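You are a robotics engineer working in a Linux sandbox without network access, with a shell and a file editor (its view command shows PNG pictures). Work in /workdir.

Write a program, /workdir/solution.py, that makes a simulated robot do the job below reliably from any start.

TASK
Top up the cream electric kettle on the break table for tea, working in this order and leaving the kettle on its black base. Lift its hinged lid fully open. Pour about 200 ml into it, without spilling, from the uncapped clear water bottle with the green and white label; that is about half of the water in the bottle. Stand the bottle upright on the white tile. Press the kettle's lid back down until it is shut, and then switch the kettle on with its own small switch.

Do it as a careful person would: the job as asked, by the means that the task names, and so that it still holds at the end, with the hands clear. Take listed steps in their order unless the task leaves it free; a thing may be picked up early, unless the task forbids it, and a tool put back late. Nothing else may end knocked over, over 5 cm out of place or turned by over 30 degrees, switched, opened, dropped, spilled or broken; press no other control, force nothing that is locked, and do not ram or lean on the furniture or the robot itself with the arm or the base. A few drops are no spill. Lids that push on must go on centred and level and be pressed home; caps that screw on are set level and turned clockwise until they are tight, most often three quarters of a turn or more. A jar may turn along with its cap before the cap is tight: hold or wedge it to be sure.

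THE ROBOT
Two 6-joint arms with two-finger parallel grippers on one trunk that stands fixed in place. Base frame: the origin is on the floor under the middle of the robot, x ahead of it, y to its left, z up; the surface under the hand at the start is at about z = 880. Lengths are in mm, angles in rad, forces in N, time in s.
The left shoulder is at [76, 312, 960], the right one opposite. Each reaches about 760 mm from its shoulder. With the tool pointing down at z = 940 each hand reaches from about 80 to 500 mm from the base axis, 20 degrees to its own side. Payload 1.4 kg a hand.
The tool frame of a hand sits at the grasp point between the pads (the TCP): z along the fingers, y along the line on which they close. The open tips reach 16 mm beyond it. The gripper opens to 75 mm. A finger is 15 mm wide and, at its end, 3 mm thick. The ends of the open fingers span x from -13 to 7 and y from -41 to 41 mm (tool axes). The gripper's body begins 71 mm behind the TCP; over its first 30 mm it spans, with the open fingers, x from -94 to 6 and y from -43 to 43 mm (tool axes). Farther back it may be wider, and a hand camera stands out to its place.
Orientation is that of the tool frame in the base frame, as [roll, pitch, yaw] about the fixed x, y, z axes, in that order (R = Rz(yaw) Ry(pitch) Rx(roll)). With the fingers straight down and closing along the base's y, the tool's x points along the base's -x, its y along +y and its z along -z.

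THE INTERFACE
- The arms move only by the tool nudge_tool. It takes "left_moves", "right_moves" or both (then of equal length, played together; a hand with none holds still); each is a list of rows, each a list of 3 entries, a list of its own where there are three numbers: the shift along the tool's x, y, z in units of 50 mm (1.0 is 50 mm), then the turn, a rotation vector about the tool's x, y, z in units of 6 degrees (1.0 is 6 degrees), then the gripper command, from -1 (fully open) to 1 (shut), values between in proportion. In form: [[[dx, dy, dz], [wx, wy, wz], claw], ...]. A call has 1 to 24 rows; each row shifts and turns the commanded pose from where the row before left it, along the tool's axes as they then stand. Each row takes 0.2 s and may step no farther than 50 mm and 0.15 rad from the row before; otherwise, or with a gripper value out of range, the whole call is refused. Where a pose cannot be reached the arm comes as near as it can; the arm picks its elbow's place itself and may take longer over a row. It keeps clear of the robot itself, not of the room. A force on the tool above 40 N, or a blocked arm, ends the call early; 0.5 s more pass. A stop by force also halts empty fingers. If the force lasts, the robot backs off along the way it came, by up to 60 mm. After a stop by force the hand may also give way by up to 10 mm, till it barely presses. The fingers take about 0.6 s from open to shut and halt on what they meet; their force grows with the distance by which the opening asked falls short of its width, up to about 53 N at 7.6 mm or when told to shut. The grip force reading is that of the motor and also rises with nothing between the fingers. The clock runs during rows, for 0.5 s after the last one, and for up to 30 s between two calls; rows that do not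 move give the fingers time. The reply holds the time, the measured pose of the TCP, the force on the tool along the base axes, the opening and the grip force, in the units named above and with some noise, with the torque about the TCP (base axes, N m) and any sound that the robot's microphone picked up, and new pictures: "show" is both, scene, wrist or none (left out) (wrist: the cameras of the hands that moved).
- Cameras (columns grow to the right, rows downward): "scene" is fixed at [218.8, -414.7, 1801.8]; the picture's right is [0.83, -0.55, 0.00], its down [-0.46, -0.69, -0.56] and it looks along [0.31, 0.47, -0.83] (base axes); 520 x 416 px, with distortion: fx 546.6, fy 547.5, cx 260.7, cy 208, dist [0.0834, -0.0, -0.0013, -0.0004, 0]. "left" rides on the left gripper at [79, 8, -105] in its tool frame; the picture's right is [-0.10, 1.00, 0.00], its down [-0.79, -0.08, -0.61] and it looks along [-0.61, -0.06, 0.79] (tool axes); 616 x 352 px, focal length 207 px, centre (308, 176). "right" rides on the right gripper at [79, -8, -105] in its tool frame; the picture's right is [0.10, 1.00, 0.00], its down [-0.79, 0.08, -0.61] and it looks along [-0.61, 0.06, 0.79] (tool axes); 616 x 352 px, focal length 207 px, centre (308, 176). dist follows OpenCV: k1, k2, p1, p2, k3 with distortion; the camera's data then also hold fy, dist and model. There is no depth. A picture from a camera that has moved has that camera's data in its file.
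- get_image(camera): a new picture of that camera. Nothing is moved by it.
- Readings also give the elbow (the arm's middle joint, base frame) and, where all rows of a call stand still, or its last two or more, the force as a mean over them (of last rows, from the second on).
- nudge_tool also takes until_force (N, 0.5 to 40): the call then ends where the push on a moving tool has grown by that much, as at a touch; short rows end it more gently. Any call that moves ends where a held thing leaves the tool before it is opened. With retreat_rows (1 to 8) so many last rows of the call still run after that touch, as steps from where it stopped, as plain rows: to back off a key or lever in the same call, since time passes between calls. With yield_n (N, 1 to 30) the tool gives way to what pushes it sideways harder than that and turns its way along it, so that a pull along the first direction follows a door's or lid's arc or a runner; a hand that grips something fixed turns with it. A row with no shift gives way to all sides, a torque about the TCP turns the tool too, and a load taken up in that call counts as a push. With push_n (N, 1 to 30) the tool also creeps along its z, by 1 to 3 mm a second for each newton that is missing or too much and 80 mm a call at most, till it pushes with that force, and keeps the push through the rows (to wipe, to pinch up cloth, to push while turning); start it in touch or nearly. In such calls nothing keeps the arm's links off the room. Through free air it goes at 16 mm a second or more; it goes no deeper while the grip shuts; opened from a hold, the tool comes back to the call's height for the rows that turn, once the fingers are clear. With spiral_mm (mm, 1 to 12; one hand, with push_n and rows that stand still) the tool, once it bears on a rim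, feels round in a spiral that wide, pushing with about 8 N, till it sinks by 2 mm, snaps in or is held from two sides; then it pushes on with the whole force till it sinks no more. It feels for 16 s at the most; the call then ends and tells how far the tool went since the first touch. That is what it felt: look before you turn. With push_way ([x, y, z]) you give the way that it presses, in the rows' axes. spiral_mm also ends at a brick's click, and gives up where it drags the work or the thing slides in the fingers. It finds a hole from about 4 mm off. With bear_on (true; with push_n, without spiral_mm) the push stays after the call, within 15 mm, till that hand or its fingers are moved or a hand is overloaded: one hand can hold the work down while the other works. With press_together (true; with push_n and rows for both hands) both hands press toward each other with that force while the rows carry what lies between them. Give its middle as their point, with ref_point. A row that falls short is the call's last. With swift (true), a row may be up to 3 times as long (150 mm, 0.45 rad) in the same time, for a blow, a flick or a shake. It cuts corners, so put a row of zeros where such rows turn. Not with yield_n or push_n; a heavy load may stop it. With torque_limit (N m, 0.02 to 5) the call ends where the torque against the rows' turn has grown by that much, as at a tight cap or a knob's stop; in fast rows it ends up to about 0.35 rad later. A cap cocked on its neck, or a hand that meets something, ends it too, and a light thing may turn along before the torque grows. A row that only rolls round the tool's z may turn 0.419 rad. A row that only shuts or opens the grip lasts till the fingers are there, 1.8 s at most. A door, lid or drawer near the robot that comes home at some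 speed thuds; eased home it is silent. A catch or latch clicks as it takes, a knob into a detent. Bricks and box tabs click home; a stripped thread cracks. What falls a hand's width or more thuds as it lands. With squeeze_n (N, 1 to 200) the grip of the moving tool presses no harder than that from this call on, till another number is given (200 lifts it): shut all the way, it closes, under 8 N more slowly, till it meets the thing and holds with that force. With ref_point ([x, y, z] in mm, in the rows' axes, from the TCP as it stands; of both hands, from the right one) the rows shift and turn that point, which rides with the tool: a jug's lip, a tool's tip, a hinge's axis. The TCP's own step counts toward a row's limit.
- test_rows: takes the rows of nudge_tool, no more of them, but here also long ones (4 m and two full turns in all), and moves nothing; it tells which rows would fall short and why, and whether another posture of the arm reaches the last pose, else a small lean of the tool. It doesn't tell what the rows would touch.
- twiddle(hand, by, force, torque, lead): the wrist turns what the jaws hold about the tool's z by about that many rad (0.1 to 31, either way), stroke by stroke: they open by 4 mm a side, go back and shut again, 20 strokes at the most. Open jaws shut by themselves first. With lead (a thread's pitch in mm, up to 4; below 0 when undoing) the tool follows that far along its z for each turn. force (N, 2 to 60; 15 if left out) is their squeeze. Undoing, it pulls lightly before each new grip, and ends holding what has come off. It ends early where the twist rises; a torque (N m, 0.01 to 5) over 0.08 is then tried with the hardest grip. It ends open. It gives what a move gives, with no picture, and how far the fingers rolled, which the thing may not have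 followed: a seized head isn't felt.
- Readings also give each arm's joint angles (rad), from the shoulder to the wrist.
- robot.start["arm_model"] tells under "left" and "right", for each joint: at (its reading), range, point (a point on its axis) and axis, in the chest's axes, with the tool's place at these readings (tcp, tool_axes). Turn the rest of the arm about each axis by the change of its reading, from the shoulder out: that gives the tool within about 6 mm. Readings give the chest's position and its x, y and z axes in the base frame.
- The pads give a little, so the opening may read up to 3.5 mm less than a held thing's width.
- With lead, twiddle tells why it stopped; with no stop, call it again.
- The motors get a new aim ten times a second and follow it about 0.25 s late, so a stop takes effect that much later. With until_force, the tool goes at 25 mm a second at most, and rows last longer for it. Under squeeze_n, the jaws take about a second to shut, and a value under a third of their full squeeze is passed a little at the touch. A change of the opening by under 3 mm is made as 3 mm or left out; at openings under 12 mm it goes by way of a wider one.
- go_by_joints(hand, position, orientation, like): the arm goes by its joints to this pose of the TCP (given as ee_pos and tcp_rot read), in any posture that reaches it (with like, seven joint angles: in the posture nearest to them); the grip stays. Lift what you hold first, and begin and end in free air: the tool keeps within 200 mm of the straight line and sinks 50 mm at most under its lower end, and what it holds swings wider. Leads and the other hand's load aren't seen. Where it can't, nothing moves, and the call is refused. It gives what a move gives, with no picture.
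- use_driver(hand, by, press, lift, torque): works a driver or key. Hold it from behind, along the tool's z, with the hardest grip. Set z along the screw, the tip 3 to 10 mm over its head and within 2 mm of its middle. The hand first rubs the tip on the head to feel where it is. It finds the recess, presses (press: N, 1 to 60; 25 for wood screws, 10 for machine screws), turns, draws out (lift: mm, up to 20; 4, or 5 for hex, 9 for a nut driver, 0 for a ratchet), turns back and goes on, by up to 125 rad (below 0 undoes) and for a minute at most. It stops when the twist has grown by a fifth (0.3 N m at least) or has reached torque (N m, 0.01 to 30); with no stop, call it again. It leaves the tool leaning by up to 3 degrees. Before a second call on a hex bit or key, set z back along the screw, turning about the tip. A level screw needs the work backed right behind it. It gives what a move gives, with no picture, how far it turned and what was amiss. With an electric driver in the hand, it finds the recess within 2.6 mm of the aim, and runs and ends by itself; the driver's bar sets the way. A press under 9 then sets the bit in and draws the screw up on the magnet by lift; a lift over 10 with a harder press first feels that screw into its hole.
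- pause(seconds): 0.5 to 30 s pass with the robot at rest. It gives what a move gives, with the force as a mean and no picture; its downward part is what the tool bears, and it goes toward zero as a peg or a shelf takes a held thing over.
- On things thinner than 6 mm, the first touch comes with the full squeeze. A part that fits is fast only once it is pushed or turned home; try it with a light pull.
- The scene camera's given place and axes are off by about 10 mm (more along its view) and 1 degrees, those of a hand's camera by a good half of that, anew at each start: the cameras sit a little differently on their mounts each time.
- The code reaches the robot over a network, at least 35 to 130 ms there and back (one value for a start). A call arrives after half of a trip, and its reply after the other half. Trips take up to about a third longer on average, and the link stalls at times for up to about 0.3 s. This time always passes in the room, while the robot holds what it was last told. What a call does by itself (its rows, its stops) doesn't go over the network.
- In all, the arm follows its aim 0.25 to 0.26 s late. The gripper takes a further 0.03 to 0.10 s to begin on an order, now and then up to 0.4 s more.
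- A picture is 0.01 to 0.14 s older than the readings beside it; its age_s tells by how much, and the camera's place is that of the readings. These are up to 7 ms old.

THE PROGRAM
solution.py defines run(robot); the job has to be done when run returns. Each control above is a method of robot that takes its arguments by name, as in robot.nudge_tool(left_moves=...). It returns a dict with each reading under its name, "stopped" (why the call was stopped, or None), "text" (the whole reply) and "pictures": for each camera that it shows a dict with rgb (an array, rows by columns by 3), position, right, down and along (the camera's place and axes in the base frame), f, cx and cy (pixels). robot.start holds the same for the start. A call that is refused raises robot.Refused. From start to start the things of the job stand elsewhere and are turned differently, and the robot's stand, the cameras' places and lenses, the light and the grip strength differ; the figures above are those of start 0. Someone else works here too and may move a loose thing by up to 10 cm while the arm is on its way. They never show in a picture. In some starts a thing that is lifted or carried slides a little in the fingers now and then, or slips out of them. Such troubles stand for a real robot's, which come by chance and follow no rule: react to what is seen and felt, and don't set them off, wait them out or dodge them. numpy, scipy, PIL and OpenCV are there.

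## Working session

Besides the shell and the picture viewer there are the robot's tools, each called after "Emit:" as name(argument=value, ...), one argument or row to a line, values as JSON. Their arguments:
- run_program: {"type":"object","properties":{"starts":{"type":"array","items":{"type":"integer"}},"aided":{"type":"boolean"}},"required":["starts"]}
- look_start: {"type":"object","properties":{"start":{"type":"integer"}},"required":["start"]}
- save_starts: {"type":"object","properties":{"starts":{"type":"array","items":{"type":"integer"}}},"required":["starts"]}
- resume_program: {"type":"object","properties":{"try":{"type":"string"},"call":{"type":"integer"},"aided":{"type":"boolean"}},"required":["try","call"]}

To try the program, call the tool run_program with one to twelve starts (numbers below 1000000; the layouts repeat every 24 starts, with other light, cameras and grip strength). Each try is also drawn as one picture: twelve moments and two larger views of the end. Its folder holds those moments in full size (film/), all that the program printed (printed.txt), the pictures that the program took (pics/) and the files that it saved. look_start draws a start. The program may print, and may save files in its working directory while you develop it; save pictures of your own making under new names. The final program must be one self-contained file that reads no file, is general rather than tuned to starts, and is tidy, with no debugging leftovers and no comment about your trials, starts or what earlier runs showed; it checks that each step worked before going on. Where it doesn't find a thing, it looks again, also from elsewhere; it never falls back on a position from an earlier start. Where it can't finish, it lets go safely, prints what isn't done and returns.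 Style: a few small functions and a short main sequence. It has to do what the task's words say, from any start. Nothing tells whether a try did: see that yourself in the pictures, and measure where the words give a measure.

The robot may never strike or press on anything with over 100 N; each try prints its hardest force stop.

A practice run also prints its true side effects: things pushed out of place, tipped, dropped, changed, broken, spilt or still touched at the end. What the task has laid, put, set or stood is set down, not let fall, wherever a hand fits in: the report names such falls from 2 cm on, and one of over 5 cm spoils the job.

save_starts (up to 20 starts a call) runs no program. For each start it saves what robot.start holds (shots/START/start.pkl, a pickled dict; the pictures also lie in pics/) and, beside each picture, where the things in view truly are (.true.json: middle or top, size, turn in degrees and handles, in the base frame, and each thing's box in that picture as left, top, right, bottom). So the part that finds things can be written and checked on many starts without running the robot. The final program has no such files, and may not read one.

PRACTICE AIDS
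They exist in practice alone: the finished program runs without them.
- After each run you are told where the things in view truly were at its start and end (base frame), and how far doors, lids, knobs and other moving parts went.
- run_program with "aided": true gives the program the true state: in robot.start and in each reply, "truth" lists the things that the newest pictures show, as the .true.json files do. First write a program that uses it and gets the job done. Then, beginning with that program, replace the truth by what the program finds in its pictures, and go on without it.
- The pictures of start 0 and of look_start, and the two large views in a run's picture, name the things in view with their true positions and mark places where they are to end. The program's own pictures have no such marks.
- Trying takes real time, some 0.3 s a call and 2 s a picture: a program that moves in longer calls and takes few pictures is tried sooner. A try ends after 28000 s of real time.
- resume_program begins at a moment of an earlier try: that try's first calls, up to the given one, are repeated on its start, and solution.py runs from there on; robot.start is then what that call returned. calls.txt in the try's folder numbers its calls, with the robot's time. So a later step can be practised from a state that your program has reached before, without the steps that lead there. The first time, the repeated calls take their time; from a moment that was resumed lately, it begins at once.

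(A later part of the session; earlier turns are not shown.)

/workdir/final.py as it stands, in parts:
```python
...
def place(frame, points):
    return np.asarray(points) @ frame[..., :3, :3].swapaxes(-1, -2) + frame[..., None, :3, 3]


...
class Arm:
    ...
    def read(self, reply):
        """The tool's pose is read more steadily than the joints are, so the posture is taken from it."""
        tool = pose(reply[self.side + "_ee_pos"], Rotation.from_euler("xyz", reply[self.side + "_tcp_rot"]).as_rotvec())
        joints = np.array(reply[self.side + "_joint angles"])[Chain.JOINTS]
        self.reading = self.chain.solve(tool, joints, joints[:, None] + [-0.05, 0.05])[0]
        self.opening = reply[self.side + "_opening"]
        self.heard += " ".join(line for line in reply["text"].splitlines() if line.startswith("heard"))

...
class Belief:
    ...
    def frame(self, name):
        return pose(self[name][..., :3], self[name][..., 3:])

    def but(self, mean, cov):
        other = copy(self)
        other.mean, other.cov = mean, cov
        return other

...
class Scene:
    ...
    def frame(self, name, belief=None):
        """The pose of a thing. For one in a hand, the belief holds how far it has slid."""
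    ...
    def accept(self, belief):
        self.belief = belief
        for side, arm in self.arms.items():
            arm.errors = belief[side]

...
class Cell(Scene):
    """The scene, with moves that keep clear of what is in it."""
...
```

```bash
cd /workdir; cat runs/011_start11/dbg.txt | cut -c1-200; echo ------; grep -v "^      fit" runs/011_start1/dbg.txt | cut -c1-200
```

```text
== survey call 3 real 4
  2 route l to [ 280.  170. 1190.] q [0.53, -0.43, 1.49, 1.18, 1.57, -0.0] clear [36.1 29.1] min 29
  3 route r to [ 280. -170. 1190.] q [0.68, -0.41, 1.47, 1.21, 1.86, 0.23] clear [40.5 29.1] min 29
      fit kettle lr r36 0.72 [ 720.2 -159.6  879.9] [ 0.   0.  -0.6]
      fit kettle lr r36 0.72 [ 720.  -163.8  879.9] [ 0.  0. -1.]
      fit kettle lr r36 0.50 [ 752.5 -135.2  879.9] [-0.   0.   2.9]
      fit kettle lr r36 0.40 [ 807.6 -183.1  879.9] [  0.    0.  -23.6]
  6 find kettle True [ 720.2 -159.6  879.9] [ 0.   0.  -0.6]
  6 route l to [ 380.  190. 1205.] q [0.21, -0.17, 1.3, 1.12, 1.16, -0.75] clear [208.4 220.3] min 208
  7 route r to [ 380. -190. 1205.] q [0.34, -0.21, 1.34, 1.05, 1.46, -0.52] clear [151.2  85.6] min 86
      fit kettle lr  0.69 [ 721.9 -149.8  879.8] [0.  0.  0.4]
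  10 find kettle True [ 721.9 -149.8  879.8] [0.  0.  0.4]
  10 route l to [ 320.  150. 1200.] q [0.41, -0.18, 1.22, 1.3, 1.47, 0.43] clear [220.1 207.3] min 207
  11 route r to [ 320. -150. 1200.] q [0.52, -0.19, 1.23, 1.31, 1.73, 0.68] clear [ 77.3 146.7] min 77
      fit kettle lr  0.68 [ 720.5 -149.2  879.7] [0.  0.  0.4]
  14 find kettle True [ 720.5 -149.2  879.7] [0.  0.  0.4]
  14 route l to [ 270.  170. 1185.] q [0.57, -0.28, 1.29, 1.42, 1.6, 0.03] clear [177.4 196.1] min 177
  15 route r to [ 270. -170. 1185.] q [0.66, -0.26, 1.27, 1.45, 1.8, 0.27] clear [145.5 143.3] min 143
      fit kettle lr  0.71 [ 720.8 -147.5  879.6] [0.  0.  0.6]
  18 find kettle True [ 720.8 -147.5  879.6] [0.  0.  0.6]
      fit tile lr r10 0.60 [ 363.3 -131.3  879.9] [ 0.   0.  63.4]
      fit tile lr r10 0.39 [345.8 -79.8 880.3] [  0.    0.  153.1]
      fit tile lr r10 0.35 [ 351.  -160.1  879.6] [ 0.   0.  63.7]
      fit tile lr r10 0.28 [ 312.6 -145.9  880. ] [  0.    0.  153.5]
  18 find tile True [ 363.3 -131.3  879.9] [ 0.   0.  63.4]
      fit bottle lr r5 0.39 [522.3 -64.9 879.9] [0. 0. 0.]
      fit bottle lr r5 0.39 [521.5 -65.  880. ] [0. 0. 0.]
      fit bottle lr r5 0.39 [523.3 -64.9 879.8] [0. 0. 0.]
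      fit bottle lr r5 0.24 [609.6 108.6 879.7] [0. 0. 0.]
  18 find bottle True [522.3 -64.9 879.9] [0. 0. 0.]
  18 route l to [ 270.  170. 1185.] q [0.57, -0.28, 1.29, 1.42, 1.6, 0.03] clear [193.6 193.7] min 194
  19 route r to [ 270. -170. 1185.] q [0.66, -0.26, 1.27, 1.45, 1.8, 0.27] clear [140.4 141. ] min 140
== swing_lid call 21 real 36
  20 route r to [ 641. -135. 1139.] q [0.38, 0.39, 1.54, -0.4, 1.94, -0.01] clear [140.7  30. ] min 30
      fit kettle r  0.45 [ 723.1 -141.7  879.7] [ 0.  -0.   0.9]
      fit kettle r r36 0.07 [ 680.1 -169.   880.2] [ 0.  0. 33.]
      fit kettle r r36 0.47 [ 724.6 -141.   880.6] [ 0.  -0.  -0.4]
      fit kettle r r36 0.10 [ 554.3 -105.8  880.7] [0.  0.  1.1]
      fit kettle r r36 0.13 [ 782.3 -195.7  880.8] [-0.  -0.  10.9]
  22 find kettle True [ 723.1 -141.7  879.7] [ 0.  -0.   0.9]
  23 set_grip 44.0
  24 follow r p [ 689. -128. 1123.] err [-3.7  0.9  4.7] rot [ 0.4 -0.6  0. ]
  27 settle r p [ 694. -130. 1120.] err [ 0.8 -0.4  0.9] rot [ 0.  -0.1 -0. ]
  28 follow r p [ 714. -129. 1112.] err [-0.8 -0.1 -1.8] rot [ 0.1 -0.2 -0.4]
  30 settle r p [ 715. -128. 1114.] err [0.5 0.5 0.9] rot [ 0.1 -0.2  0.2]
  31 set_grip 23.1
  34 follow r p [ 719. -213. 1170.] err [ 2.9  5.7 -0.9] rot [-0.7  0.2  1.5]
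  35 set_grip 40.0
  36 follow r p [ 658. -242. 1164.] err [ 8.4  0.6 -7.7] rot [-0.1  1.4 -0.1]
  36 route r to [ 270. -170. 1185.] q [0.66, -0.26, 1.27, 1.45, 1.8, 0.27] clear [ 13.1 153.3] min 13
      fit kettle lr  0.74 [ 723.3 -139.3  879.8] [ 0. -0.  1.]
      fit kettle lr r2 0.32 [ 723.3 -139.4  879.8] [ 0. -0.  1.]
      fit kettle lr r2 0.51 [ 723.4 -139.2  879.8] [ 0. -0.  1.]
  40 lid_angle 82
== take_bottle call 41 real 74
  41 set_grip 75.0
  41 route r to [ 444.  -98. 1012.] q [0.5, -0.12, 2.49, -0.66, 1.62, 0.01] clear [135.1  37.1] min 37
      fit kettle lr  0.68 [ 723.4 -139.2  879.8] [ 0. -0.  1.]
      fit bottle lr  0.35 [525.2 -58.2 879.7] [0. 0. 0.]
Traceback (most recent call last):
  File "solution.py", line 1052, in run
    try: _run(Spy(robot))
         ~~~~^^^^^^^^^^^^
  File "solution.py", line 994, in run
    arm = take_bottle(cell, True)
  File "solution.py", line 1029, in g
    r = f(*a, **k)
  File "solution.py", line 844, in take_bottle
    arm, run = approach(cell, "bottle", side_runs(np.eye(4)), rate, watch=True)
               ~~~~~~~~^^^^^^^^^^^^^^^^^^^^^^^^^^^^^^^^^^^^^^^^^^^^^^^^^^^^^^^^
  File "solution.py", line 752, in approach
    seen = cell.find(name)
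  File "solution.py", line 1029, in g
    r = f(*a, **k)
  File "solution.py", line 568, in find
    for spot in self.likely_places(name, covers, reach):
                ~~~~~~~~~~~~~~~~~~^^^^^^^^^^^^^^^^^^^^^
  File "solution.py", line 543, in likely_places
    _, pixels, _, slopes = view.outline(self.shapes[name], frame, cover)
                           ~~~~~~~~~~~~^^^^^^^^^^^^^^^^^^^^^^^^^^^^^^^^^
  File "solution.py", line 364, in outline
    points, ways, contrast = shape.outline(inv(frame)[:3, 3], 2.5 * distance / self.focal)
                             ~~~~~~~~~~~~~^^^^^^^^^^^^^^^^^^^^^^^^^^^^^^^^^^^^^^^^^^^^^^^^
  File "solution.py", line 168, in outline
    marks = np.arange(spacing / 2, run[-1], spacing)
                                   ~~~^^^^
IndexError: index -1 is out of bounds for axis 0 with size 0

end real 78 errors {'left': array([-1.6,  0.6, -1. ,  3.7,  0.1,  0.9]), 'right': array([ 0.9,  0.3, -0.2, -0.5, -1.1, -2.7])}
------
== survey call 3 real 6
  2 route l to [ 280.  170. 1190.] q [0.53, -0.43, 1.49, 1.18, 1.57, -0.0] clear [35.7 29.1] min 29
  3 route r to [ 280. -170. 1190.] q [0.68, -0.41, 1.47, 1.21, 1.86, 0.23] clear [36.7 29.1] min 29
  6 find kettle True [ 775.1 -201.6  879.9] [0.  0.  0.5]
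  6 route l to [ 380.  190. 1205.] q [0.21, -0.17, 1.3, 1.12, 1.16, -0.75] clear [206.7 234. ] min 207
  7 route r to [ 380. -190. 1205.] q [0.34, -0.21, 1.34, 1.05, 1.46, -0.52] clear [204.9 141.9] min 142
  10 find kettle True [ 774.1 -204.9  879.8] [0.  0.  0.3]
  10 route l to [ 320.  150. 1200.] q [0.41, -0.18, 1.22, 1.3, 1.47, 0.43] clear [234.8 205.9] min 206
  11 route r to [ 320. -150. 1200.] q [0.52, -0.19, 1.23, 1.31, 1.73, 0.68] clear [147.  178.9] min 147
  14 find kettle True [ 772.6 -205.1  879.7] [0.  0.  0.4]
  14 route l to [ 270.  170. 1185.] q [0.57, -0.28, 1.29, 1.42, 1.6, 0.03] clear [175.7 194.8] min 176
  15 route r to [ 270. -170. 1185.] q [0.66, -0.26, 1.27, 1.45, 1.8, 0.27] clear [206.7 203. ] min 199
  18 find kettle True [ 772.4 -203.1  879.7] [0.  0.  0.5]
  18 find tile True [ 461.8 -261.8  880. ] [ 0.   0.  72.9]
  18 find bottle True [455.6 -53.6 880.1] [0. 0. 0.]
  18 route l to [ 270.  170. 1185.] q [0.57, -0.28, 1.29, 1.42, 1.6, 0.03] clear [191.3 190. ] min 190
  19 route r to [ 270. -170. 1185.] q [0.66, -0.26, 1.27, 1.45, 1.8, 0.27] clear [198.6 200.4] min 199
== swing_lid call 21 real 39
  20 route r to [ 693. -182. 1139.] q [0.27, 0.55, 1.3, -0.32, 1.92, -0.01] clear [198.6  36.1] min 36
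  22 find kettle True [ 775.4 -195.3  879.6] [-0.  -0.   0.9]
  23 set_grip 44.0
  24 follow r p [ 742. -178. 1125.] err [-2.8  2.4  6.1] rot [ 0.5 -0.4 -0.3]
  26 settle r p [ 745. -180. 1120.] err [-0.1 -0.2  1. ] rot [ 0.1 -0.1  0.1]
  27 follow r p [ 766. -181. 1113.] err [-0.8  0.6 -0.4] rot [ 0.1 -0.3  0.1]
  27 settle r p [ 766. -181. 1113.] err [-0.8  0.6 -0.4] rot [ 0.1 -0.3  0.1]
  28 set_grip 23.2
  31 follow r p [ 770. -266. 1170.] err [ 1.3  6.6 -1.2] rot [-1.3 -0.5  1.2]
  32 set_grip 40.0
  33 follow r p [ 705. -295. 1161.] err [  5.4   0.3 -15.3] rot [0.  1.6 0.2]
  33 route r to [ 270. -170. 1185.] q [0.66, -0.26, 1.27, 1.45, 1.8, 0.27] clear [ 13.7 205.7] min 14
  37 lid_angle 82
== take_bottle call 38 real 76
  38 set_grip 75.2
  38 route r to [ 369.  -60. 1012.] q [0.96, -0.17, 2.51, -0.56, 2.38, 0.15] clear [201.5  49.6] min 44
  41 find bottle True [457.2 -45.6 880.5] [0. 0. 0.]
  42 follow r p [401. -54. 990.] err [-2.5 -0.7 -2.7] rot [-0.3  0.5 -0. ]
  43 settle r p [403. -53. 992.] err [-1.1 -0.2 -0.1] rot [ 0.  -0.1 -0.1]
  45 follow r p [456. -46. 994.] err [-1.6 -0.7  1.2] rot [ 0.1 -0.3 -0.2]
  45 settle r p [456. -46. 994.] err [-1.6 -0.7  1.2] rot [ 0.1 -0.3 -0.2]
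  46 set_grip 59.2
  47 follow r p [ 458.  -45. 1032.] err [ 0.8  0.8 -5.6] rot [-0.2  0.2  0.2]
== pour call 48 real 94
  48 route r to [ 690.  -73. 1124.] q [0.34, 0.71, 0.91, 0.11, 1.54, -0.0] clear [26.9 35.3] min 27
  51 lid_angle 82
  59 weigh 452
== tip_bottle call 60 real 124
  60 follow r p [ 718.  -81. 1147.] err [-3.6  3.1  7.7] rot [-0.2 -0.7 -0.1]
  61 settle r p [ 722.  -85. 1140.] err [-0.1 -0.5  0.7] rot [0.1 0.  0.1]
  62 follow r p [ 726.  -85. 1150.] err [0.2 0.4 1.7] rot [-0.4 -0.1  0.1]
  63 follow r p [ 729.  -84. 1141.] err [ 2.2  1.4 -9.1] rot [-0.8  0.5 -0. ]
  64 follow r p [ 730.  -84. 1132.] err [  3.5   1.3 -19.6] rot [-1.1  2.2 -0.1]
  66 follow r p [ 728.  -88. 1131.] err [  3.   -3.1 -13.9] rot [ 0.1  1.6 -0.1]
  67 follow r p [ 697.  -74. 1100.] err [  6.3  -1.5 -23.8] rot [-0.4  2.7  0.1]
  67 tip_bottle asked 80.0 reached 79.69409062581884
  75 weigh 429
== tip_bottle call 77 real 277
Traceback (most recent call last):
  File "solution.py", line 1052, in run
    try: _run(Spy(robot))
         ~~~~^^^^^^^^^^^^
  File "solution.py", line 995, in run
    pour(cell, arm)
    ~~~~^^^^^^^^^^^
  File "solution.py", line 1029, in g
    r = f(*a, **k)
  File "solution.py", line 908, in pour
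    tip_bottle(cell, arm, heading, tilt)
    ~~~~~~~~~~^^^^^^^^^^^^^^^^^^^^^^^^^^
  File "solution.py", line 1029, in g
    r = f(*a, **k)
  File "solution.py", line 881, in tip_bottle
    move(0, 45, 30)
    ~~~~^^^^^^^^^^^
  File "solution.py", line 879, in move
    arm.follow(cell.frame("kettle") @ pour_runs(np.linspace(start, end, 6))[heading] @ inv(cell.hold(arm)), speed)
    ~~~~~~~~~~^^^^^^^^^^^^^^^^^^^^^^^^^^^^^^^^^^^^^^^^^^^^^^^^^^^^^^^^^^^^^^^^^^^^^^^^^^^^^^^^^^^^^^^^^^^^^^^^^^^^
  File "solution.py", line 1029, in g
    r = f(*a, **k)
  File "solution.py", line 283, in follow
    raise Trouble(f"the {self.side} arm cannot reach far enough")
<run_path>.Trouble: the right arm cannot reach far enough

end real 277 errors {'left': array([-1.5,  0.9, -0.7,  3.7, -1.4,  1. ]), 'right': array([ 2. ,  0.3,  0. , -0.7,  1.9, -1.9])}
```

View /workdir/runs/011_start1/film.png

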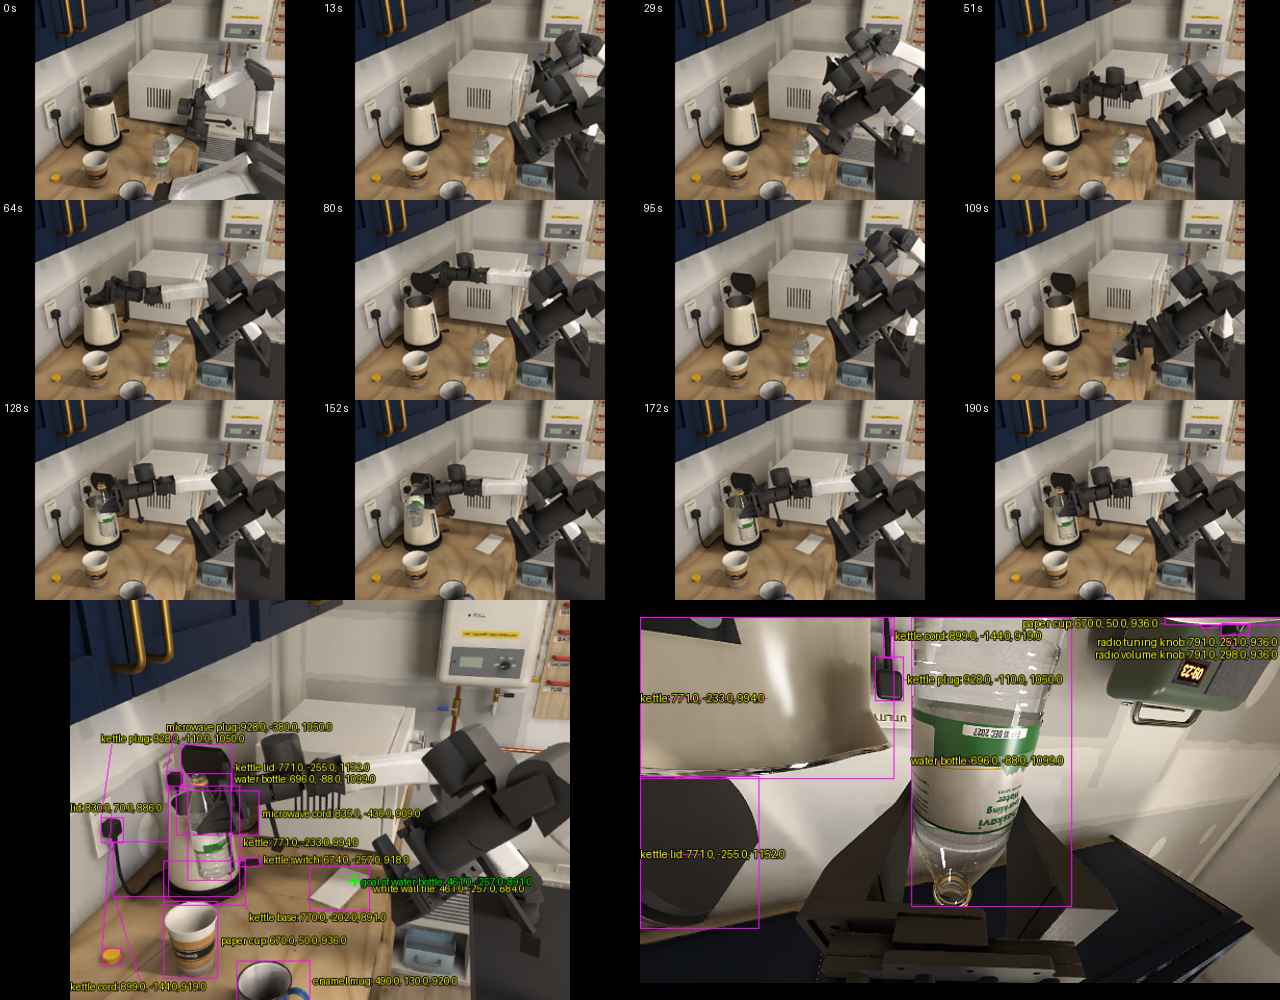

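```bash
cd /workdir; ls runs/011_start1/film runs/011_start1/pics | head -60; cat runs/011_start1/calls.txt | sed -n 45,80p | cut -c1-150; grep -A12 "== pour" runs/011_start1/dbg.txt | cut -c1-160;  grep -A8 "75 weigh" runs/011_start1/dbg.txt | cut -c1-160
```

```text
runs/011_start1/film:
00_0s.png
01_13s.png
02_29s.png
03_51s.png
04_64s.png
05_80s.png
06_95s.png
07_109s.png
08_128s.png
09_152s.png
10_172s.png
11_190s.png

runs/011_start1/pics:
000_left.json
000_left.png
000_right.json
000_right.png
000_scene.json
000_scene.png
006_left.json
006_left.png
008_right.json
008_right.png
012_left.json
012_left.png
013_right.json
013_right.png
017_left.json
017_left.png
018_right.json
018_right.png
022_left.json
022_left.png
023_right.json
023_right.png
029_right.json
029_right.png
048_left.json
048_left.png
049_right.json
049_right.png
053_left.json
053_left.png
054_right.json
054_right.png
058_right.json
058_right.png
063_right.json
063_right.png
066_left.json
066_left.png
067_right.json
067_right.png
099_right.json
099_right.png
45 107.2 s nudge_tool
46 109.4 s nudge_tool
47 113.7 s nudge_tool
48 113.8 s get_image
49 119.8 s nudge_tool
50 119.9 s get_image
51 120.1 s get_image
52 122.7 s nudge_tool
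53 125.2 s nudge_tool
54 127.6 s nudge_tool
55 130.1 s nudge_tool
56 132.5 s nudge_tool
57 135.0 s nudge_tool
58 137.4 s nudge_tool
59 139.9 s nudge_tool
60 143.5 s nudge_tool
61 144.8 s nudge_tool
62 148.4 s nudge_tool
63 152.3 s nudge_tool
64 156.3 s nudge_tool
65 163.0 s pause
66 165.6 s nudge_tool
67 169.9 s nudge_tool
68 172.3 s nudge_tool
69 174.8 s nudge_tool
70 177.3 s nudge_tool
71 179.7 s nudge_tool
72 182.2 s nudge_tool
73 184.6 s nudge_tool
74 187.0 s nudge_tool
75 189.5 s nudge_tool
76 189.7 s get_image
== pour call 48 real 94
      fit kettle r  0.63 [ 775.9 -190.8  878.6] [ 0.  -0.   1.1]
      fit bottle r  0.27 [-0.1 -0.2  2.4] [ 0.  -1.4 -0.1]
  48 route r to [ 690.  -73. 1124.] q [0.34, 0.71, 0.91, 0.11, 1.54, -0.0] clear [26.9 35.3] min 27
      fit kettle lr  0.50 [ 776.  -190.1  878.6] [ 0.  -0.   1.1]
      fit bottle lr  0.21 [ 0.  -0.2  3.2] [ 0.  -1.  -0.1]
      fit kettle lr r2 0.12 [ 775.9 -190.1  878.5] [ 0.  -0.   1.1]
      fit kettle lr r2 0.35 [ 775.9 -190.2  878.6] [ 0.  -0.   1.1]
  51 lid_angle 82
  59 weigh 452
== tip_bottle call 60 real 124
  60 follow r p [ 718.  -81. 1147.] err [-3.6  3.1  7.7] rot [-0.2 -0.7 -0.1]
  61 settle r p [ 722.  -85. 1140.] err [-0.1 -0.5  0.7] rot [0.1 0.  0.1]
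  75 weigh 429
      fit kettle r  0.23 [ 776.  -189.9  878.5] [0.  0.  1.1]
      fit bottle r  0.24 [ 1.2 -0.3 11.2] [ 0.  -5.4  0. ]
== tip_bottle call 77 real 277
Traceback (most recent call last):
  File "solution.py", line 1052, in run
    try: _run(Spy(robot))
         ~~~~^^^^^^^^^^^^
  File "solution.py", line 995, in run
```

```bash
cd /workdir; python3 - <<'E'
import cv2,numpy as np
a=cv2.imread('runs/011_start1/film/09_152s.png'); print(a.shape)
ims=[cv2.resize(a[100:330,60:330],None,fx=2.2,fy=2.2,interpolation=cv2.INTER_CUBIC)]
for n in ('063_right','067_right','099_right','066_left'):
    ims.append(cv2.rotate(cv2.imread(f'runs/011_start1/pics/{n}.png'),cv2.ROTATE_180))
out=np.zeros((704+510,1232,3),np.uint8)
for i,im in enumerate(ims[1:]): out[i//2*352:i//2*352+352,i%2*616:i%2*616+616]=im
h,w=ims[0].shape[:2]; out[704:704+h,:w]=ims[0]
cv2.imwrite('/tmp/a.png',out)
E
```

```text
(400, 640, 3)
```

View /tmp/a.png

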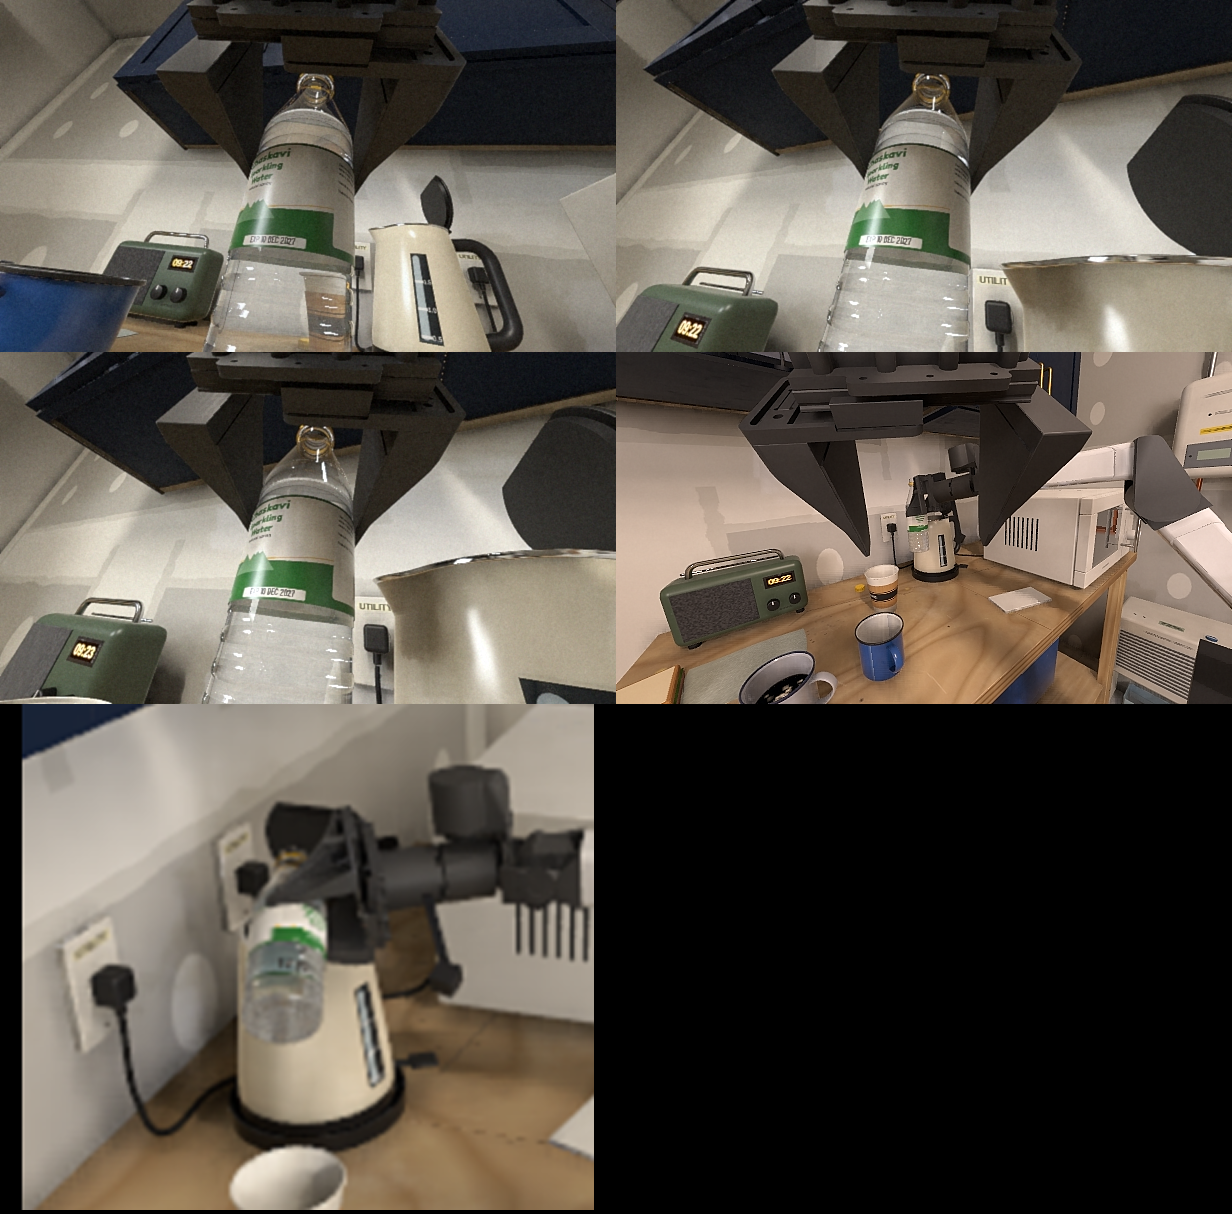

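```bash
cd /workdir; cat > dev/cmp.py <<'E'
"cmp.py run [from]: truth against belief at each picture"
import pickle,sys
exec(open('/workdir/final.py').read()); np.set_printoptions(precision=1,suppress=True,linewidth=220)
L=pickle.load(open(f'/workdir/runs/{sys.argv[1]}/log.pkl','rb')); R=type('R',(),{})(); R.start=L[0]; c=Cell(R)
def load(i):
    s=L[i]['state']; c.accept(c.belief.but(s['mean'],s['cov'])); c.known,c.carried,c.lid=s['known'],s['carried'],s['lid']
    for k,a in c.arms.items(): a.reading=s['arms'][k]['reading']; a.opening=s['arms'][k]['opening']
if __name__=='__main__':
  for i in range(int(sys.argv[2]) if len(sys.argv)>2 else 1,len(L)):
    e=L[i]
    if e['call']!='get_image' or (i+1<len(L) and L[i+1]['call']=='get_image'): continue
    load(min(i+1,len(L)-1)); T={t['name']:t for t in e.get('truth',[])+L[i-1].get('truth',[])}; o=[]
    for n,tn,p in (('kettle','kettle base',(0,0,11)),('bottle','water bottle',(0,0,106.5)),('tile','white wall tile',(0,0,4))):
        if tn in T and n in c.known: o.append(f"{n} {place(c.frame(n),[p])[0]-T[tn]['centre']}")
    print(i,e['tag'],[a.opening for a in c.arms.values()],*o)
E
python3 dev/cmp.py 011_start1; python3 - <<'E'
import pickle
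L=pickle.load(open('/workdir/runs/011_start1/log.pkl','rb'))
print([ (i,L[i].get('right_opening')) for i in range(46,len(L))])
print([t for t in L[76]['truth'] if 'bottle' in t['name']]); print(L[65]['text'])
E
ls runs/006_start11 runs/007_start11 runs/008_start11; cat runs/006_start11/printed.txt | tail -40 | cut -c1-220
```

```text
6 survey [75.2, 75.2]
10 survey [75.2, 75.2]
14 survey [75.2, 75.2]
18 survey [75.2, 75.2] bottle [-0.4 -2.6  0.6] tile [ 1.3 -3.5 -0.2]
22 swing_lid [75.2, 75.2] kettle [ 5.4  6.7 -0.4] bottle [1.7 1.7 0.8] tile [ 4.4  1.3 -0.3]
37 swing_lid [75.2, 40.0] bottle [1.9 3.1 0.9] tile [ 5.3  2.9 -0.3]
41 take_bottle [75.2, 75.2] kettle [ 6.1 11.1 -1.3] bottle [1.2 5.4 1. ] tile [ 4.2  5.1 -0.5]
44 take_bottle [75.2, 75.2] kettle [ 6.  11.2 -1.4] bottle [1.2 5.4 0.9] tile [ 4.   5.2 -0.5]
48 pour [75.2, 59.2] kettle [ 5.9 11.3 -1.4] bottle [2.7 6.6 1.9] tile [ 4.   5.3 -0.5]
51 pour [75.2, 59.2] kettle [ 6.  11.9 -1.4] bottle [ 3.2 11.8 -1.3] tile [ 4.   5.7 -0.5]
76 tip_bottle [75.2, 59.2] kettle [ 6.  11.9 -1.4] bottle [ 2.  14.7 -0.9] tile [ 4.   5.7 -0.5]
[(46, 59.2), (47, 59.2), (48, None), (49, 59.2), (50, None), (51, None), (52, 59.2), (53, 59.2), (54, 59.2), (55, 59.2), (56, 59.2), (57, 59.2), (58, 59.2), (59, 59.2), (60, 59.2), (61, 59.2), (62, 59.2), (63, 59.2), (64, 59.2), (65, 59.2), (66, 59.2), (67, 59.2), (68, 59.2), (69, 59.2), (70, 59.2), (71, 59.2), (72, 59.2), (73, 59.2), (74, 59.2), (75, 59.2), (76, None)]
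[{'name': 'water bottle', 'centre': [696.0, -88.0, 1099.0], 'size': [64.0, 64.0, 213.0], 'yaw': -105.0, 'tilt': 4, 'foot_top_z': [989.0, 1208.0]}]
t: 163.0
left_ee_pos: [276.8, 167.8, 1191.8]
left_tcp_rot: [3.103, 0.771, 2.578]
left_ft_force: [-0.5, 0.1, 0.0]
left_mean force: [0.49, -0.16, 0.71]
left_moment: [0.02, 0.04, 0.0]
left_opening: 75.2
left_gripper_force: 0.0
left_joint angles: [0.576, -0.293, 0.0, 1.299, 1.367, 1.618, 0.009]
left_elbow: [12.9, 331.0, 1213.1]
right_ee_pos: [732.1, -103.9, 1135.2]
right_tcp_rot: [1.646, 0.131, 2.106]
right_ft_force: [-1.0, 0.6, -4.7]
right_mean force: [-1.74, 0.05, -4.96]
right_moment: [-0.16, -0.1, 0.01]
right_opening: 59.2
right_gripper_force: 56.6
right_joint angles: [0.136, 0.944, 0.0, 0.689, 0.017, 1.182, 1.41]
right_elbow: [292.1, -267.8, 1115.1]
chest position: [-0.0, -0.2, 960.1]
chest axes: [[1.0, 0.0, -0.0001], [0.0, 1.0, 0.0], [0.0001, 0.0, 1.0]]
runs/006_start11:
calls.txt
dbg.txt
film
film.png
log.pkl
pics
printed.txt
solution.py

runs/007_start11:
calls.txt
dbg.txt
film
film.png
log.pkl
pics
printed.txt
solution.py

runs/008_start11:
calls.txt
dbg.txt
film
film.png
log.pkl
pics
printed.txt
solution.py
```

```bash
cd /workdir; for r in 006 007; do echo == $r; tail -45 runs/${r}_start11/dbg.txt | cut -c1-200; done; grep -n "tilt\|pause" runs/007_start11/solution.py | head -30
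```

```text
== 006
   kettle [720.0, -183.0, 994.0] bottle {'name': 'water bottle', 'centre': [690.0, -26.0, 1119.0], 'size': [64.0, 64.0, 213.0], 'yaw': -90.0, 'tilt': 1, 'foot_top_z': [1012.0, 1226.0]}
p55 right t 85.6 p [ 695.1  -40.  1127.5] err [ 2.5  1.9 -8.1] rot [-0.7  0.7  0.1] F [7.8, 3.6, -2.4] open 56.8 54.5 []
   kettle [720.0, -183.0, 994.0] bottle {'name': 'water bottle', 'centre': [697.0, -41.0, 1125.0], 'size': [64.0, 64.0, 213.0], 'yaw': -101.0, 'tilt': 54, 'foot_top_z': [1031.0, 1219.0]}
p72a right t 120.8 p [ 692.3  -31.3 1133.2] err [ 2.   1.6 -9.7] rot [-0.7  1.  -0. ] F [4.9, 1.1, -3.0] open 56.8 53.6 []
p72 right t 123.2 p [ 692.3  -31.4 1133.4] err [ 2.   1.5 -9.5] rot [-0.7  1.  -0. ] F [5.0, 2.3, -2.4] open 56.8 54.3 []
p72 right t 125.6 p [ 692.3  -31.5 1133.5] err [ 2.   1.4 -9.4] rot [-0.6  0.9  0. ] F [4.6, 1.5, -2.7] open 56.8 54.0 []
p72 right t 128.0 p [ 692.3  -31.6 1133.6] err [ 2.   1.3 -9.3] rot [-0.6  0.9  0. ] F [4.2, 2.3, -2.3] open 56.8 53.9 []
   kettle [720.0, -183.0, 994.0] bottle {'name': 'water bottle', 'centre': [694.0, -32.0, 1131.0], 'size': [64.0, 64.0, 213.0], 'yaw': -117.0, 'tilt': 71, 'foot_top_z': [1060.0, 1203.0]}
back right t 130.0 p [ 691.5  -41.9 1138.3] err [-1.1  0.   2.7] rot [ 0.6 -0.2  0. ] F [-5.3, -1.5, -7.4] open 56.8 53.8 []
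p76a right t 166.1 p [ 693.7  -30.1 1134.1] err [  3.9   0.8 -11. ] rot [-0.4  0.9 -0. ] F [8.2, 2.9, -2.0] open 56.8 53.6 []
p76 right t 168.4 p [ 693.7  -30.3 1131.9] err [  3.9   0.6 -13.2] rot [-0.5  1.  -0.2] F [6.1, 1.7, -2.9] open 56.8 54.2 []
p76 right t 170.8 p [ 693.6  -30.3 1132. ] err [  3.8   0.6 -13.1] rot [-0.5  1.  -0.2] F [6.2, 1.2, -2.5] open 56.8 53.7 []
p76 right t 173.2 p [ 693.6  -30.4 1132.1] err [  3.8   0.5 -13. ] rot [-0.5  1.  -0.2] F [6.7, 2.6, -2.6] open 56.8 53.7 []
   kettle [720.0, -183.0, 994.0] bottle {'name': 'water bottle', 'centre': [696.0, -32.0, 1130.0], 'size': [64.0, 64.0, 213.0], 'yaw': -125.0, 'tilt': 75, 'foot_top_z': [1065.0, 1195.0]}
back right t 175.3 p [ 692.6  -42.6 1133.5] err [ 0.  -0.7 -2.1] rot [ 0.4  0.2 -0. ] F [-6.1, -2.1, -6.4] open 56.8 53.3 []
p80a right t 212.8 p [ 693.4  -29.9 1137.8] err [ 4.  -0.5 -9.7] rot [-0.7  0.6 -0.1] F [2.3, 0.7, -3.7] open 56.8 52.9 []
p80 right t 215.2 p [ 693.2  -30.1 1131.8] err [  3.8  -0.7 -15.7] rot [-0.7  1.6 -0.2] F [2.1, 0.7, -3.6] open 56.8 53.7 []
p80 right t 217.6 p [ 693.2  -30.1 1131.8] err [  3.8  -0.7 -15.7] rot [-0.7  1.6 -0.2] F [2.8, 1.3, -3.2] open 56.8 54.0 []
p80 right t 220.0 p [ 693.2  -30.1 1131.9] err [  3.8  -0.7 -15.6] rot [-0.7  1.6 -0.2] F [2.1, 1.3, -2.7] open 56.8 53.6 []
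   kettle [720.0, -183.0, 994.0] bottle {'name': 'water bottle', 'centre': [695.0, -32.0, 1130.0], 'size': [64.0, 64.0, 213.0], 'yaw': -134.0, 'tilt': 79, 'foot_top_z': [1071.0, 1189.0]}
back right t 223.0 p [ 692.4  -43.6 1131.7] err [-0.2 -1.7 -3.9] rot [-0.1  0.7  0.3] F [-2.7, -0.4, -4.6] open 56.8 53.2 []
p83a right t 260.9 p [ 694.3  -29.2 1134.2] err [  5.1  -0.6 -15.2] rot [-1.1  1.3 -0.3] F [8.9, 2.3, -1.0] open 56.8 53.3 []
p83 right t 263.3 p [ 694.8  -29.7 1134.4] err [  5.6  -1.1 -14.9] rot [-0.9  0.9 -0.2] F [0.8, 1.2, -4.3] open 56.8 52.9 []
p83 right t 265.7 p [ 694.8  -29.8 1134.5] err [  5.6  -1.2 -14.8] rot [-0.9  0.9 -0.2] F [1.8, 0.3, -4.0] open 56.8 53.1 []
p83 right t 268.1 p [ 694.7  -29.8 1134.7] err [  5.5  -1.2 -14.6] rot [-0.9  0.9 -0.2] F [1.7, 1.3, -4.1] open 56.8 53.6 []
   kettle [720.0, -183.0, 994.0] bottle {'name': 'water bottle', 'centre': [697.0, -32.0, 1133.0], 'size': [64.0, 64.0, 213.0], 'yaw': -140.0, 'tilt': 82, 'foot_top_z': [1079.0, 1187.0]}
back right t 271.2 p [ 692.5  -43.1 1133.2] err [-0.1 -1.2 -2.4] rot [0.2 0.2 0.3] F [-3.5, -0.5, -4.5] open 56.8 53.8 []
p86a right t 309.8 p [ 694.   -28.8 1137.4] err [  4.9  -0.8 -14. ] rot [-1.2  1.1 -0.1] F [3.6, 0.7, -2.7] open 56.8 53.4 []
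p86 right t 312.1 p [ 693.8  -28.7 1137.7] err [  4.7  -0.7 -13.7] rot [-0.9  0.9 -0.1] F [5.9, 1.4, -1.7] open 56.8 53.4 []
p86 right t 314.5 p [ 693.8  -28.7 1137.7] err [  4.7  -0.7 -13.7] rot [-0.9  0.9 -0.1] F [5.4, 1.1, -1.7] open 56.8 53.4 []
p86 right t 316.9 p [ 693.7  -28.7 1137.7] err [  4.6  -0.7 -13.7] rot [-0.9  0.9 -0.1] F [4.7, 2.4, -1.6] open 56.8 53.6 []
   kettle [720.0, -183.0, 994.0] bottle {'name': 'water bottle', 'centre': [696.0, -31.0, 1137.0], 'size': [64.0, 64.0, 213.0], 'yaw': -149.0, 'tilt': 85, 'foot_top_z': [1088.0, 1185.0]}
back right t 320.0 p [ 692.6  -43.8 1137.5] err [ 0.  -1.9  1.9] rot [ 0.2 -0.   0.1] F [-5.5, -1.9, -5.2] open 56.8 52.9 []
p90a right t 359.3 p [ 694.8  -28.2 1144.1] err [  5.8  -0.4 -10.9] rot [-0.5  0.5 -0.2] F [7.3, 1.6, -1.0] open 56.8 53.3 []
p90 right t 361.7 p [ 694.5  -27.7 1143.8] err [  5.5   0.1 -11.2] rot [-0.5  0.6 -0.1] F [6.7, 1.5, -0.8] open 56.8 53.0 []
p90 right t 364.1 p [ 694.4  -27.7 1143.8] err [  5.4   0.1 -11.2] rot [-0.5  0.6 -0.1] F [4.7, 1.7, -1.8] open 56.7 53.1 []
p90 right t 366.4 p [ 694.3  -27.8 1143.8] err [  5.3   0.  -11.2] rot [-0.5  0.6 -0.1] F [5.7, 2.1, -0.7] open 56.7 53.6 []
   kettle [720.0, -183.0, 994.0] bottle {'name': 'water bottle', 'centre': [696.0, -30.0, 1143.0], 'size': [64.0, 64.0, 213.0], 'yaw': -164.0, 'tilt': 89, 'foot_top_z': [1102.0, 1184.0]}
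back right t 369.5 p [ 693.1  -43.  1137.8] err [ 0.5 -1.1  2.2] rot [ 0.5 -0.4  0.2] F [-1.8, -1.0, -2.1] open 56.7 52.9 []
p105a right t 412.4 p [ 692.5  -31.1 1175.8] err [ 2.6  0.3 -2.2] rot [ 0.4 -0.3  0.2] F [-0.8, -0.2, -3.0] open 56.3 50.8 []
p105 right t 414.8 p [ 692.8  -31.  1173.8] err [ 2.9  0.4 -4.1] rot [0.2 0.1 0.3] F [-0.4, -0.3, -1.4] open 56.3 50.3 []
p105 right t 417.2 p [ 692.8  -31.  1173.9] err [ 2.9  0.4 -4. ] rot [0.2 0.1 0.3] F [-0.7, 0.9, -1.2] open 56.3 50.3 []
p105 right t 419.6 p [ 692.7  -31.  1174.1] err [ 2.8  0.4 -3.8] rot [0.3 0.1 0.2] F [0.5, 0.2, -1.2] open 56.3 50.8 []
   kettle [720.0, -183.0, 994.0] bottle {'name': 'water bottle', 'centre': [694.0, -33.0, 1175.0], 'size': [64.0, 64.0, 213.0], 'yaw': 150.0, 'tilt': 105, 'foot_top_z': [1110.0, 1240.0]}
back right t 423.6 p [ 692.9  -42.9 1141.4] err [ 0.3 -1.   5.8] rot [ 0.9 -0.7  0.1] F [-6.9, -1.8, -3.4] open 56.3 50.5 []
== 007
['stopped', 'text', 't', 'left_ee_pos', 'left_tcp_rot', 'left_ft_force', 'left_moment', 'left_opening', 'left_gripper_force', 'left_joint angles', 'left_elbow', 'right_ee_pos', 'right_tcp_rot', 'right
obs left t 6.4 p [ 526.1  130.4 1129. ] err [-3.9  0.4 -1. ] rot [0.2 0.6 0.4] F [-4.9, -0.1, -3.2] open 75.0 0.1 []
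k150 right t 9.4 p [ 569.1 -173.1 1143.8] err [-4.8 -3.   4.7] rot [ 0.1 -0.4  0.1] F [-3.7, -1.7, -0.5] open 75.0 0.2 []
k80 right t 11.1 p [ 637.2 -156.8 1122.9] err [-4.9 -1.3 -0.1] rot [ 0.1  0.3 -0. ] F [-6.0, -0.7, -1.5] open 44.9 0.0 []
k80 right t 12.1 p [ 642.1 -155.3 1122.4] err [ 0.   0.2 -0.6] rot [-0.   0.1 -0. ] F [-4.2, -1.2, -1.2] open 44.9 0.0 []
k80 right t 13.1 p [ 642.1 -155.3 1122.5] err [ 0.   0.2 -0.5] rot [-0.   0.1 -0. ] F [-3.8, -0.8, -1.6] open 44.9 0.1 []
k0 right t 15.1 p [ 717.  -138.5 1119.8] err [-3.   0.5  3.8] rot [ 0.2 -0.8 -0. ] F [-7.9, -0.7, -2.4] open 44.9 0.0 []
k0 right t 16.0 p [ 720.  -138.3 1116.8] err [-0.   0.7  0.8] rot [ 0.1  0.  -0.1] F [-7.2, -1.8, -2.6] open 44.9 0.1 []
k0 right t 17.0 p [ 720.2 -139.  1116.9] err [0.2 0.  0.9] rot [0.1 0.  0.4] F [-6.5, -1.4, -2.2] open 44.9 0.0 []
kgrip stay t 19.6 p [ 719.8 -138.  1116.9] F [-7.7, -1.2, 0.6] open 22.8 34.0 None
lid right t 24.0 p [ 720.2 -225.8 1168.9] err [ 0.2  2.6 -2.6] rot [-2.4  0.5  0.3] F [-2.9, 0.5, 1.0] open 22.8 33.3 []
krel stay t 25.6 p [ 720.  -226.3 1171. ] F [1.3, 0.5, 0.7] open 37.8 0.1 None
back right t 27.1 p [ 626.3 -235.9 1147. ] err [ 3.7  2.9 -4.7] rot [-0.5  0.7  0.1] F [4.6, 1.0, -0.6] open 37.8 0.1 []
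b130 right t 32.1 p [ 407.4 -128.3  989.4] err [-0.8 -1.3  4.4] rot [ 0.2 -0.2 -0.1] F [0.0, -0.4, 2.7] open 74.8 0.0 []
b60 right t 33.9 p [466.2 -97.1 981.5] err [-4.3 -1.8 -3.5] rot [-0.3  0.7 -0. ] F [-3.1, -2.7, 0.4] open 74.8 0.1 []
b60 right t 34.9 p [470.5 -95.1 986. ] err [-0.   0.2  1. ] rot [ 0.2 -0.1 -0. ] F [-2.7, -2.0, -0.9] open 74.8 0.0 []
b60 right t 35.8 p [471.2 -95.4 985.8] err [ 0.7 -0.1  0.8] rot [ 0.2 -0.1 -0.1] F [-1.9, -0.6, 0.9] open 74.8 0.1 []
b0 right t 37.4 p [523.4 -69.3 986.2] err [-0.6 -1.3  1.2] rot [ 0.3 -0.3  0. ] F [-3.6, -1.8, -0.6] open 74.8 0.0 []
b0 right t 38.4 p [524.1 -68.4 983.1] err [ 0.1 -0.4 -1.9] rot [ 0.1 -0.  -0. ] F [-3.0, -2.1, 0.2] open 74.8 0.1 []
b0 right t 39.3 p [524.  -68.3 983.1] err [-0.  -0.3 -1.9] rot [-0.   0.1  0.1] F [-2.0, -1.5, -0.9] open 74.8 0.0 []
102:                r=robot.pause(seconds=0.5); A.read(r); keep(dict(r,qc=A.qc,q=A.q,sg=sg),tag)
128:    r=robot.pause(seconds=10); dbg(r['text'].split('chest axes')[1][50:]); A.stay(1,show='both',tag='s4')
```

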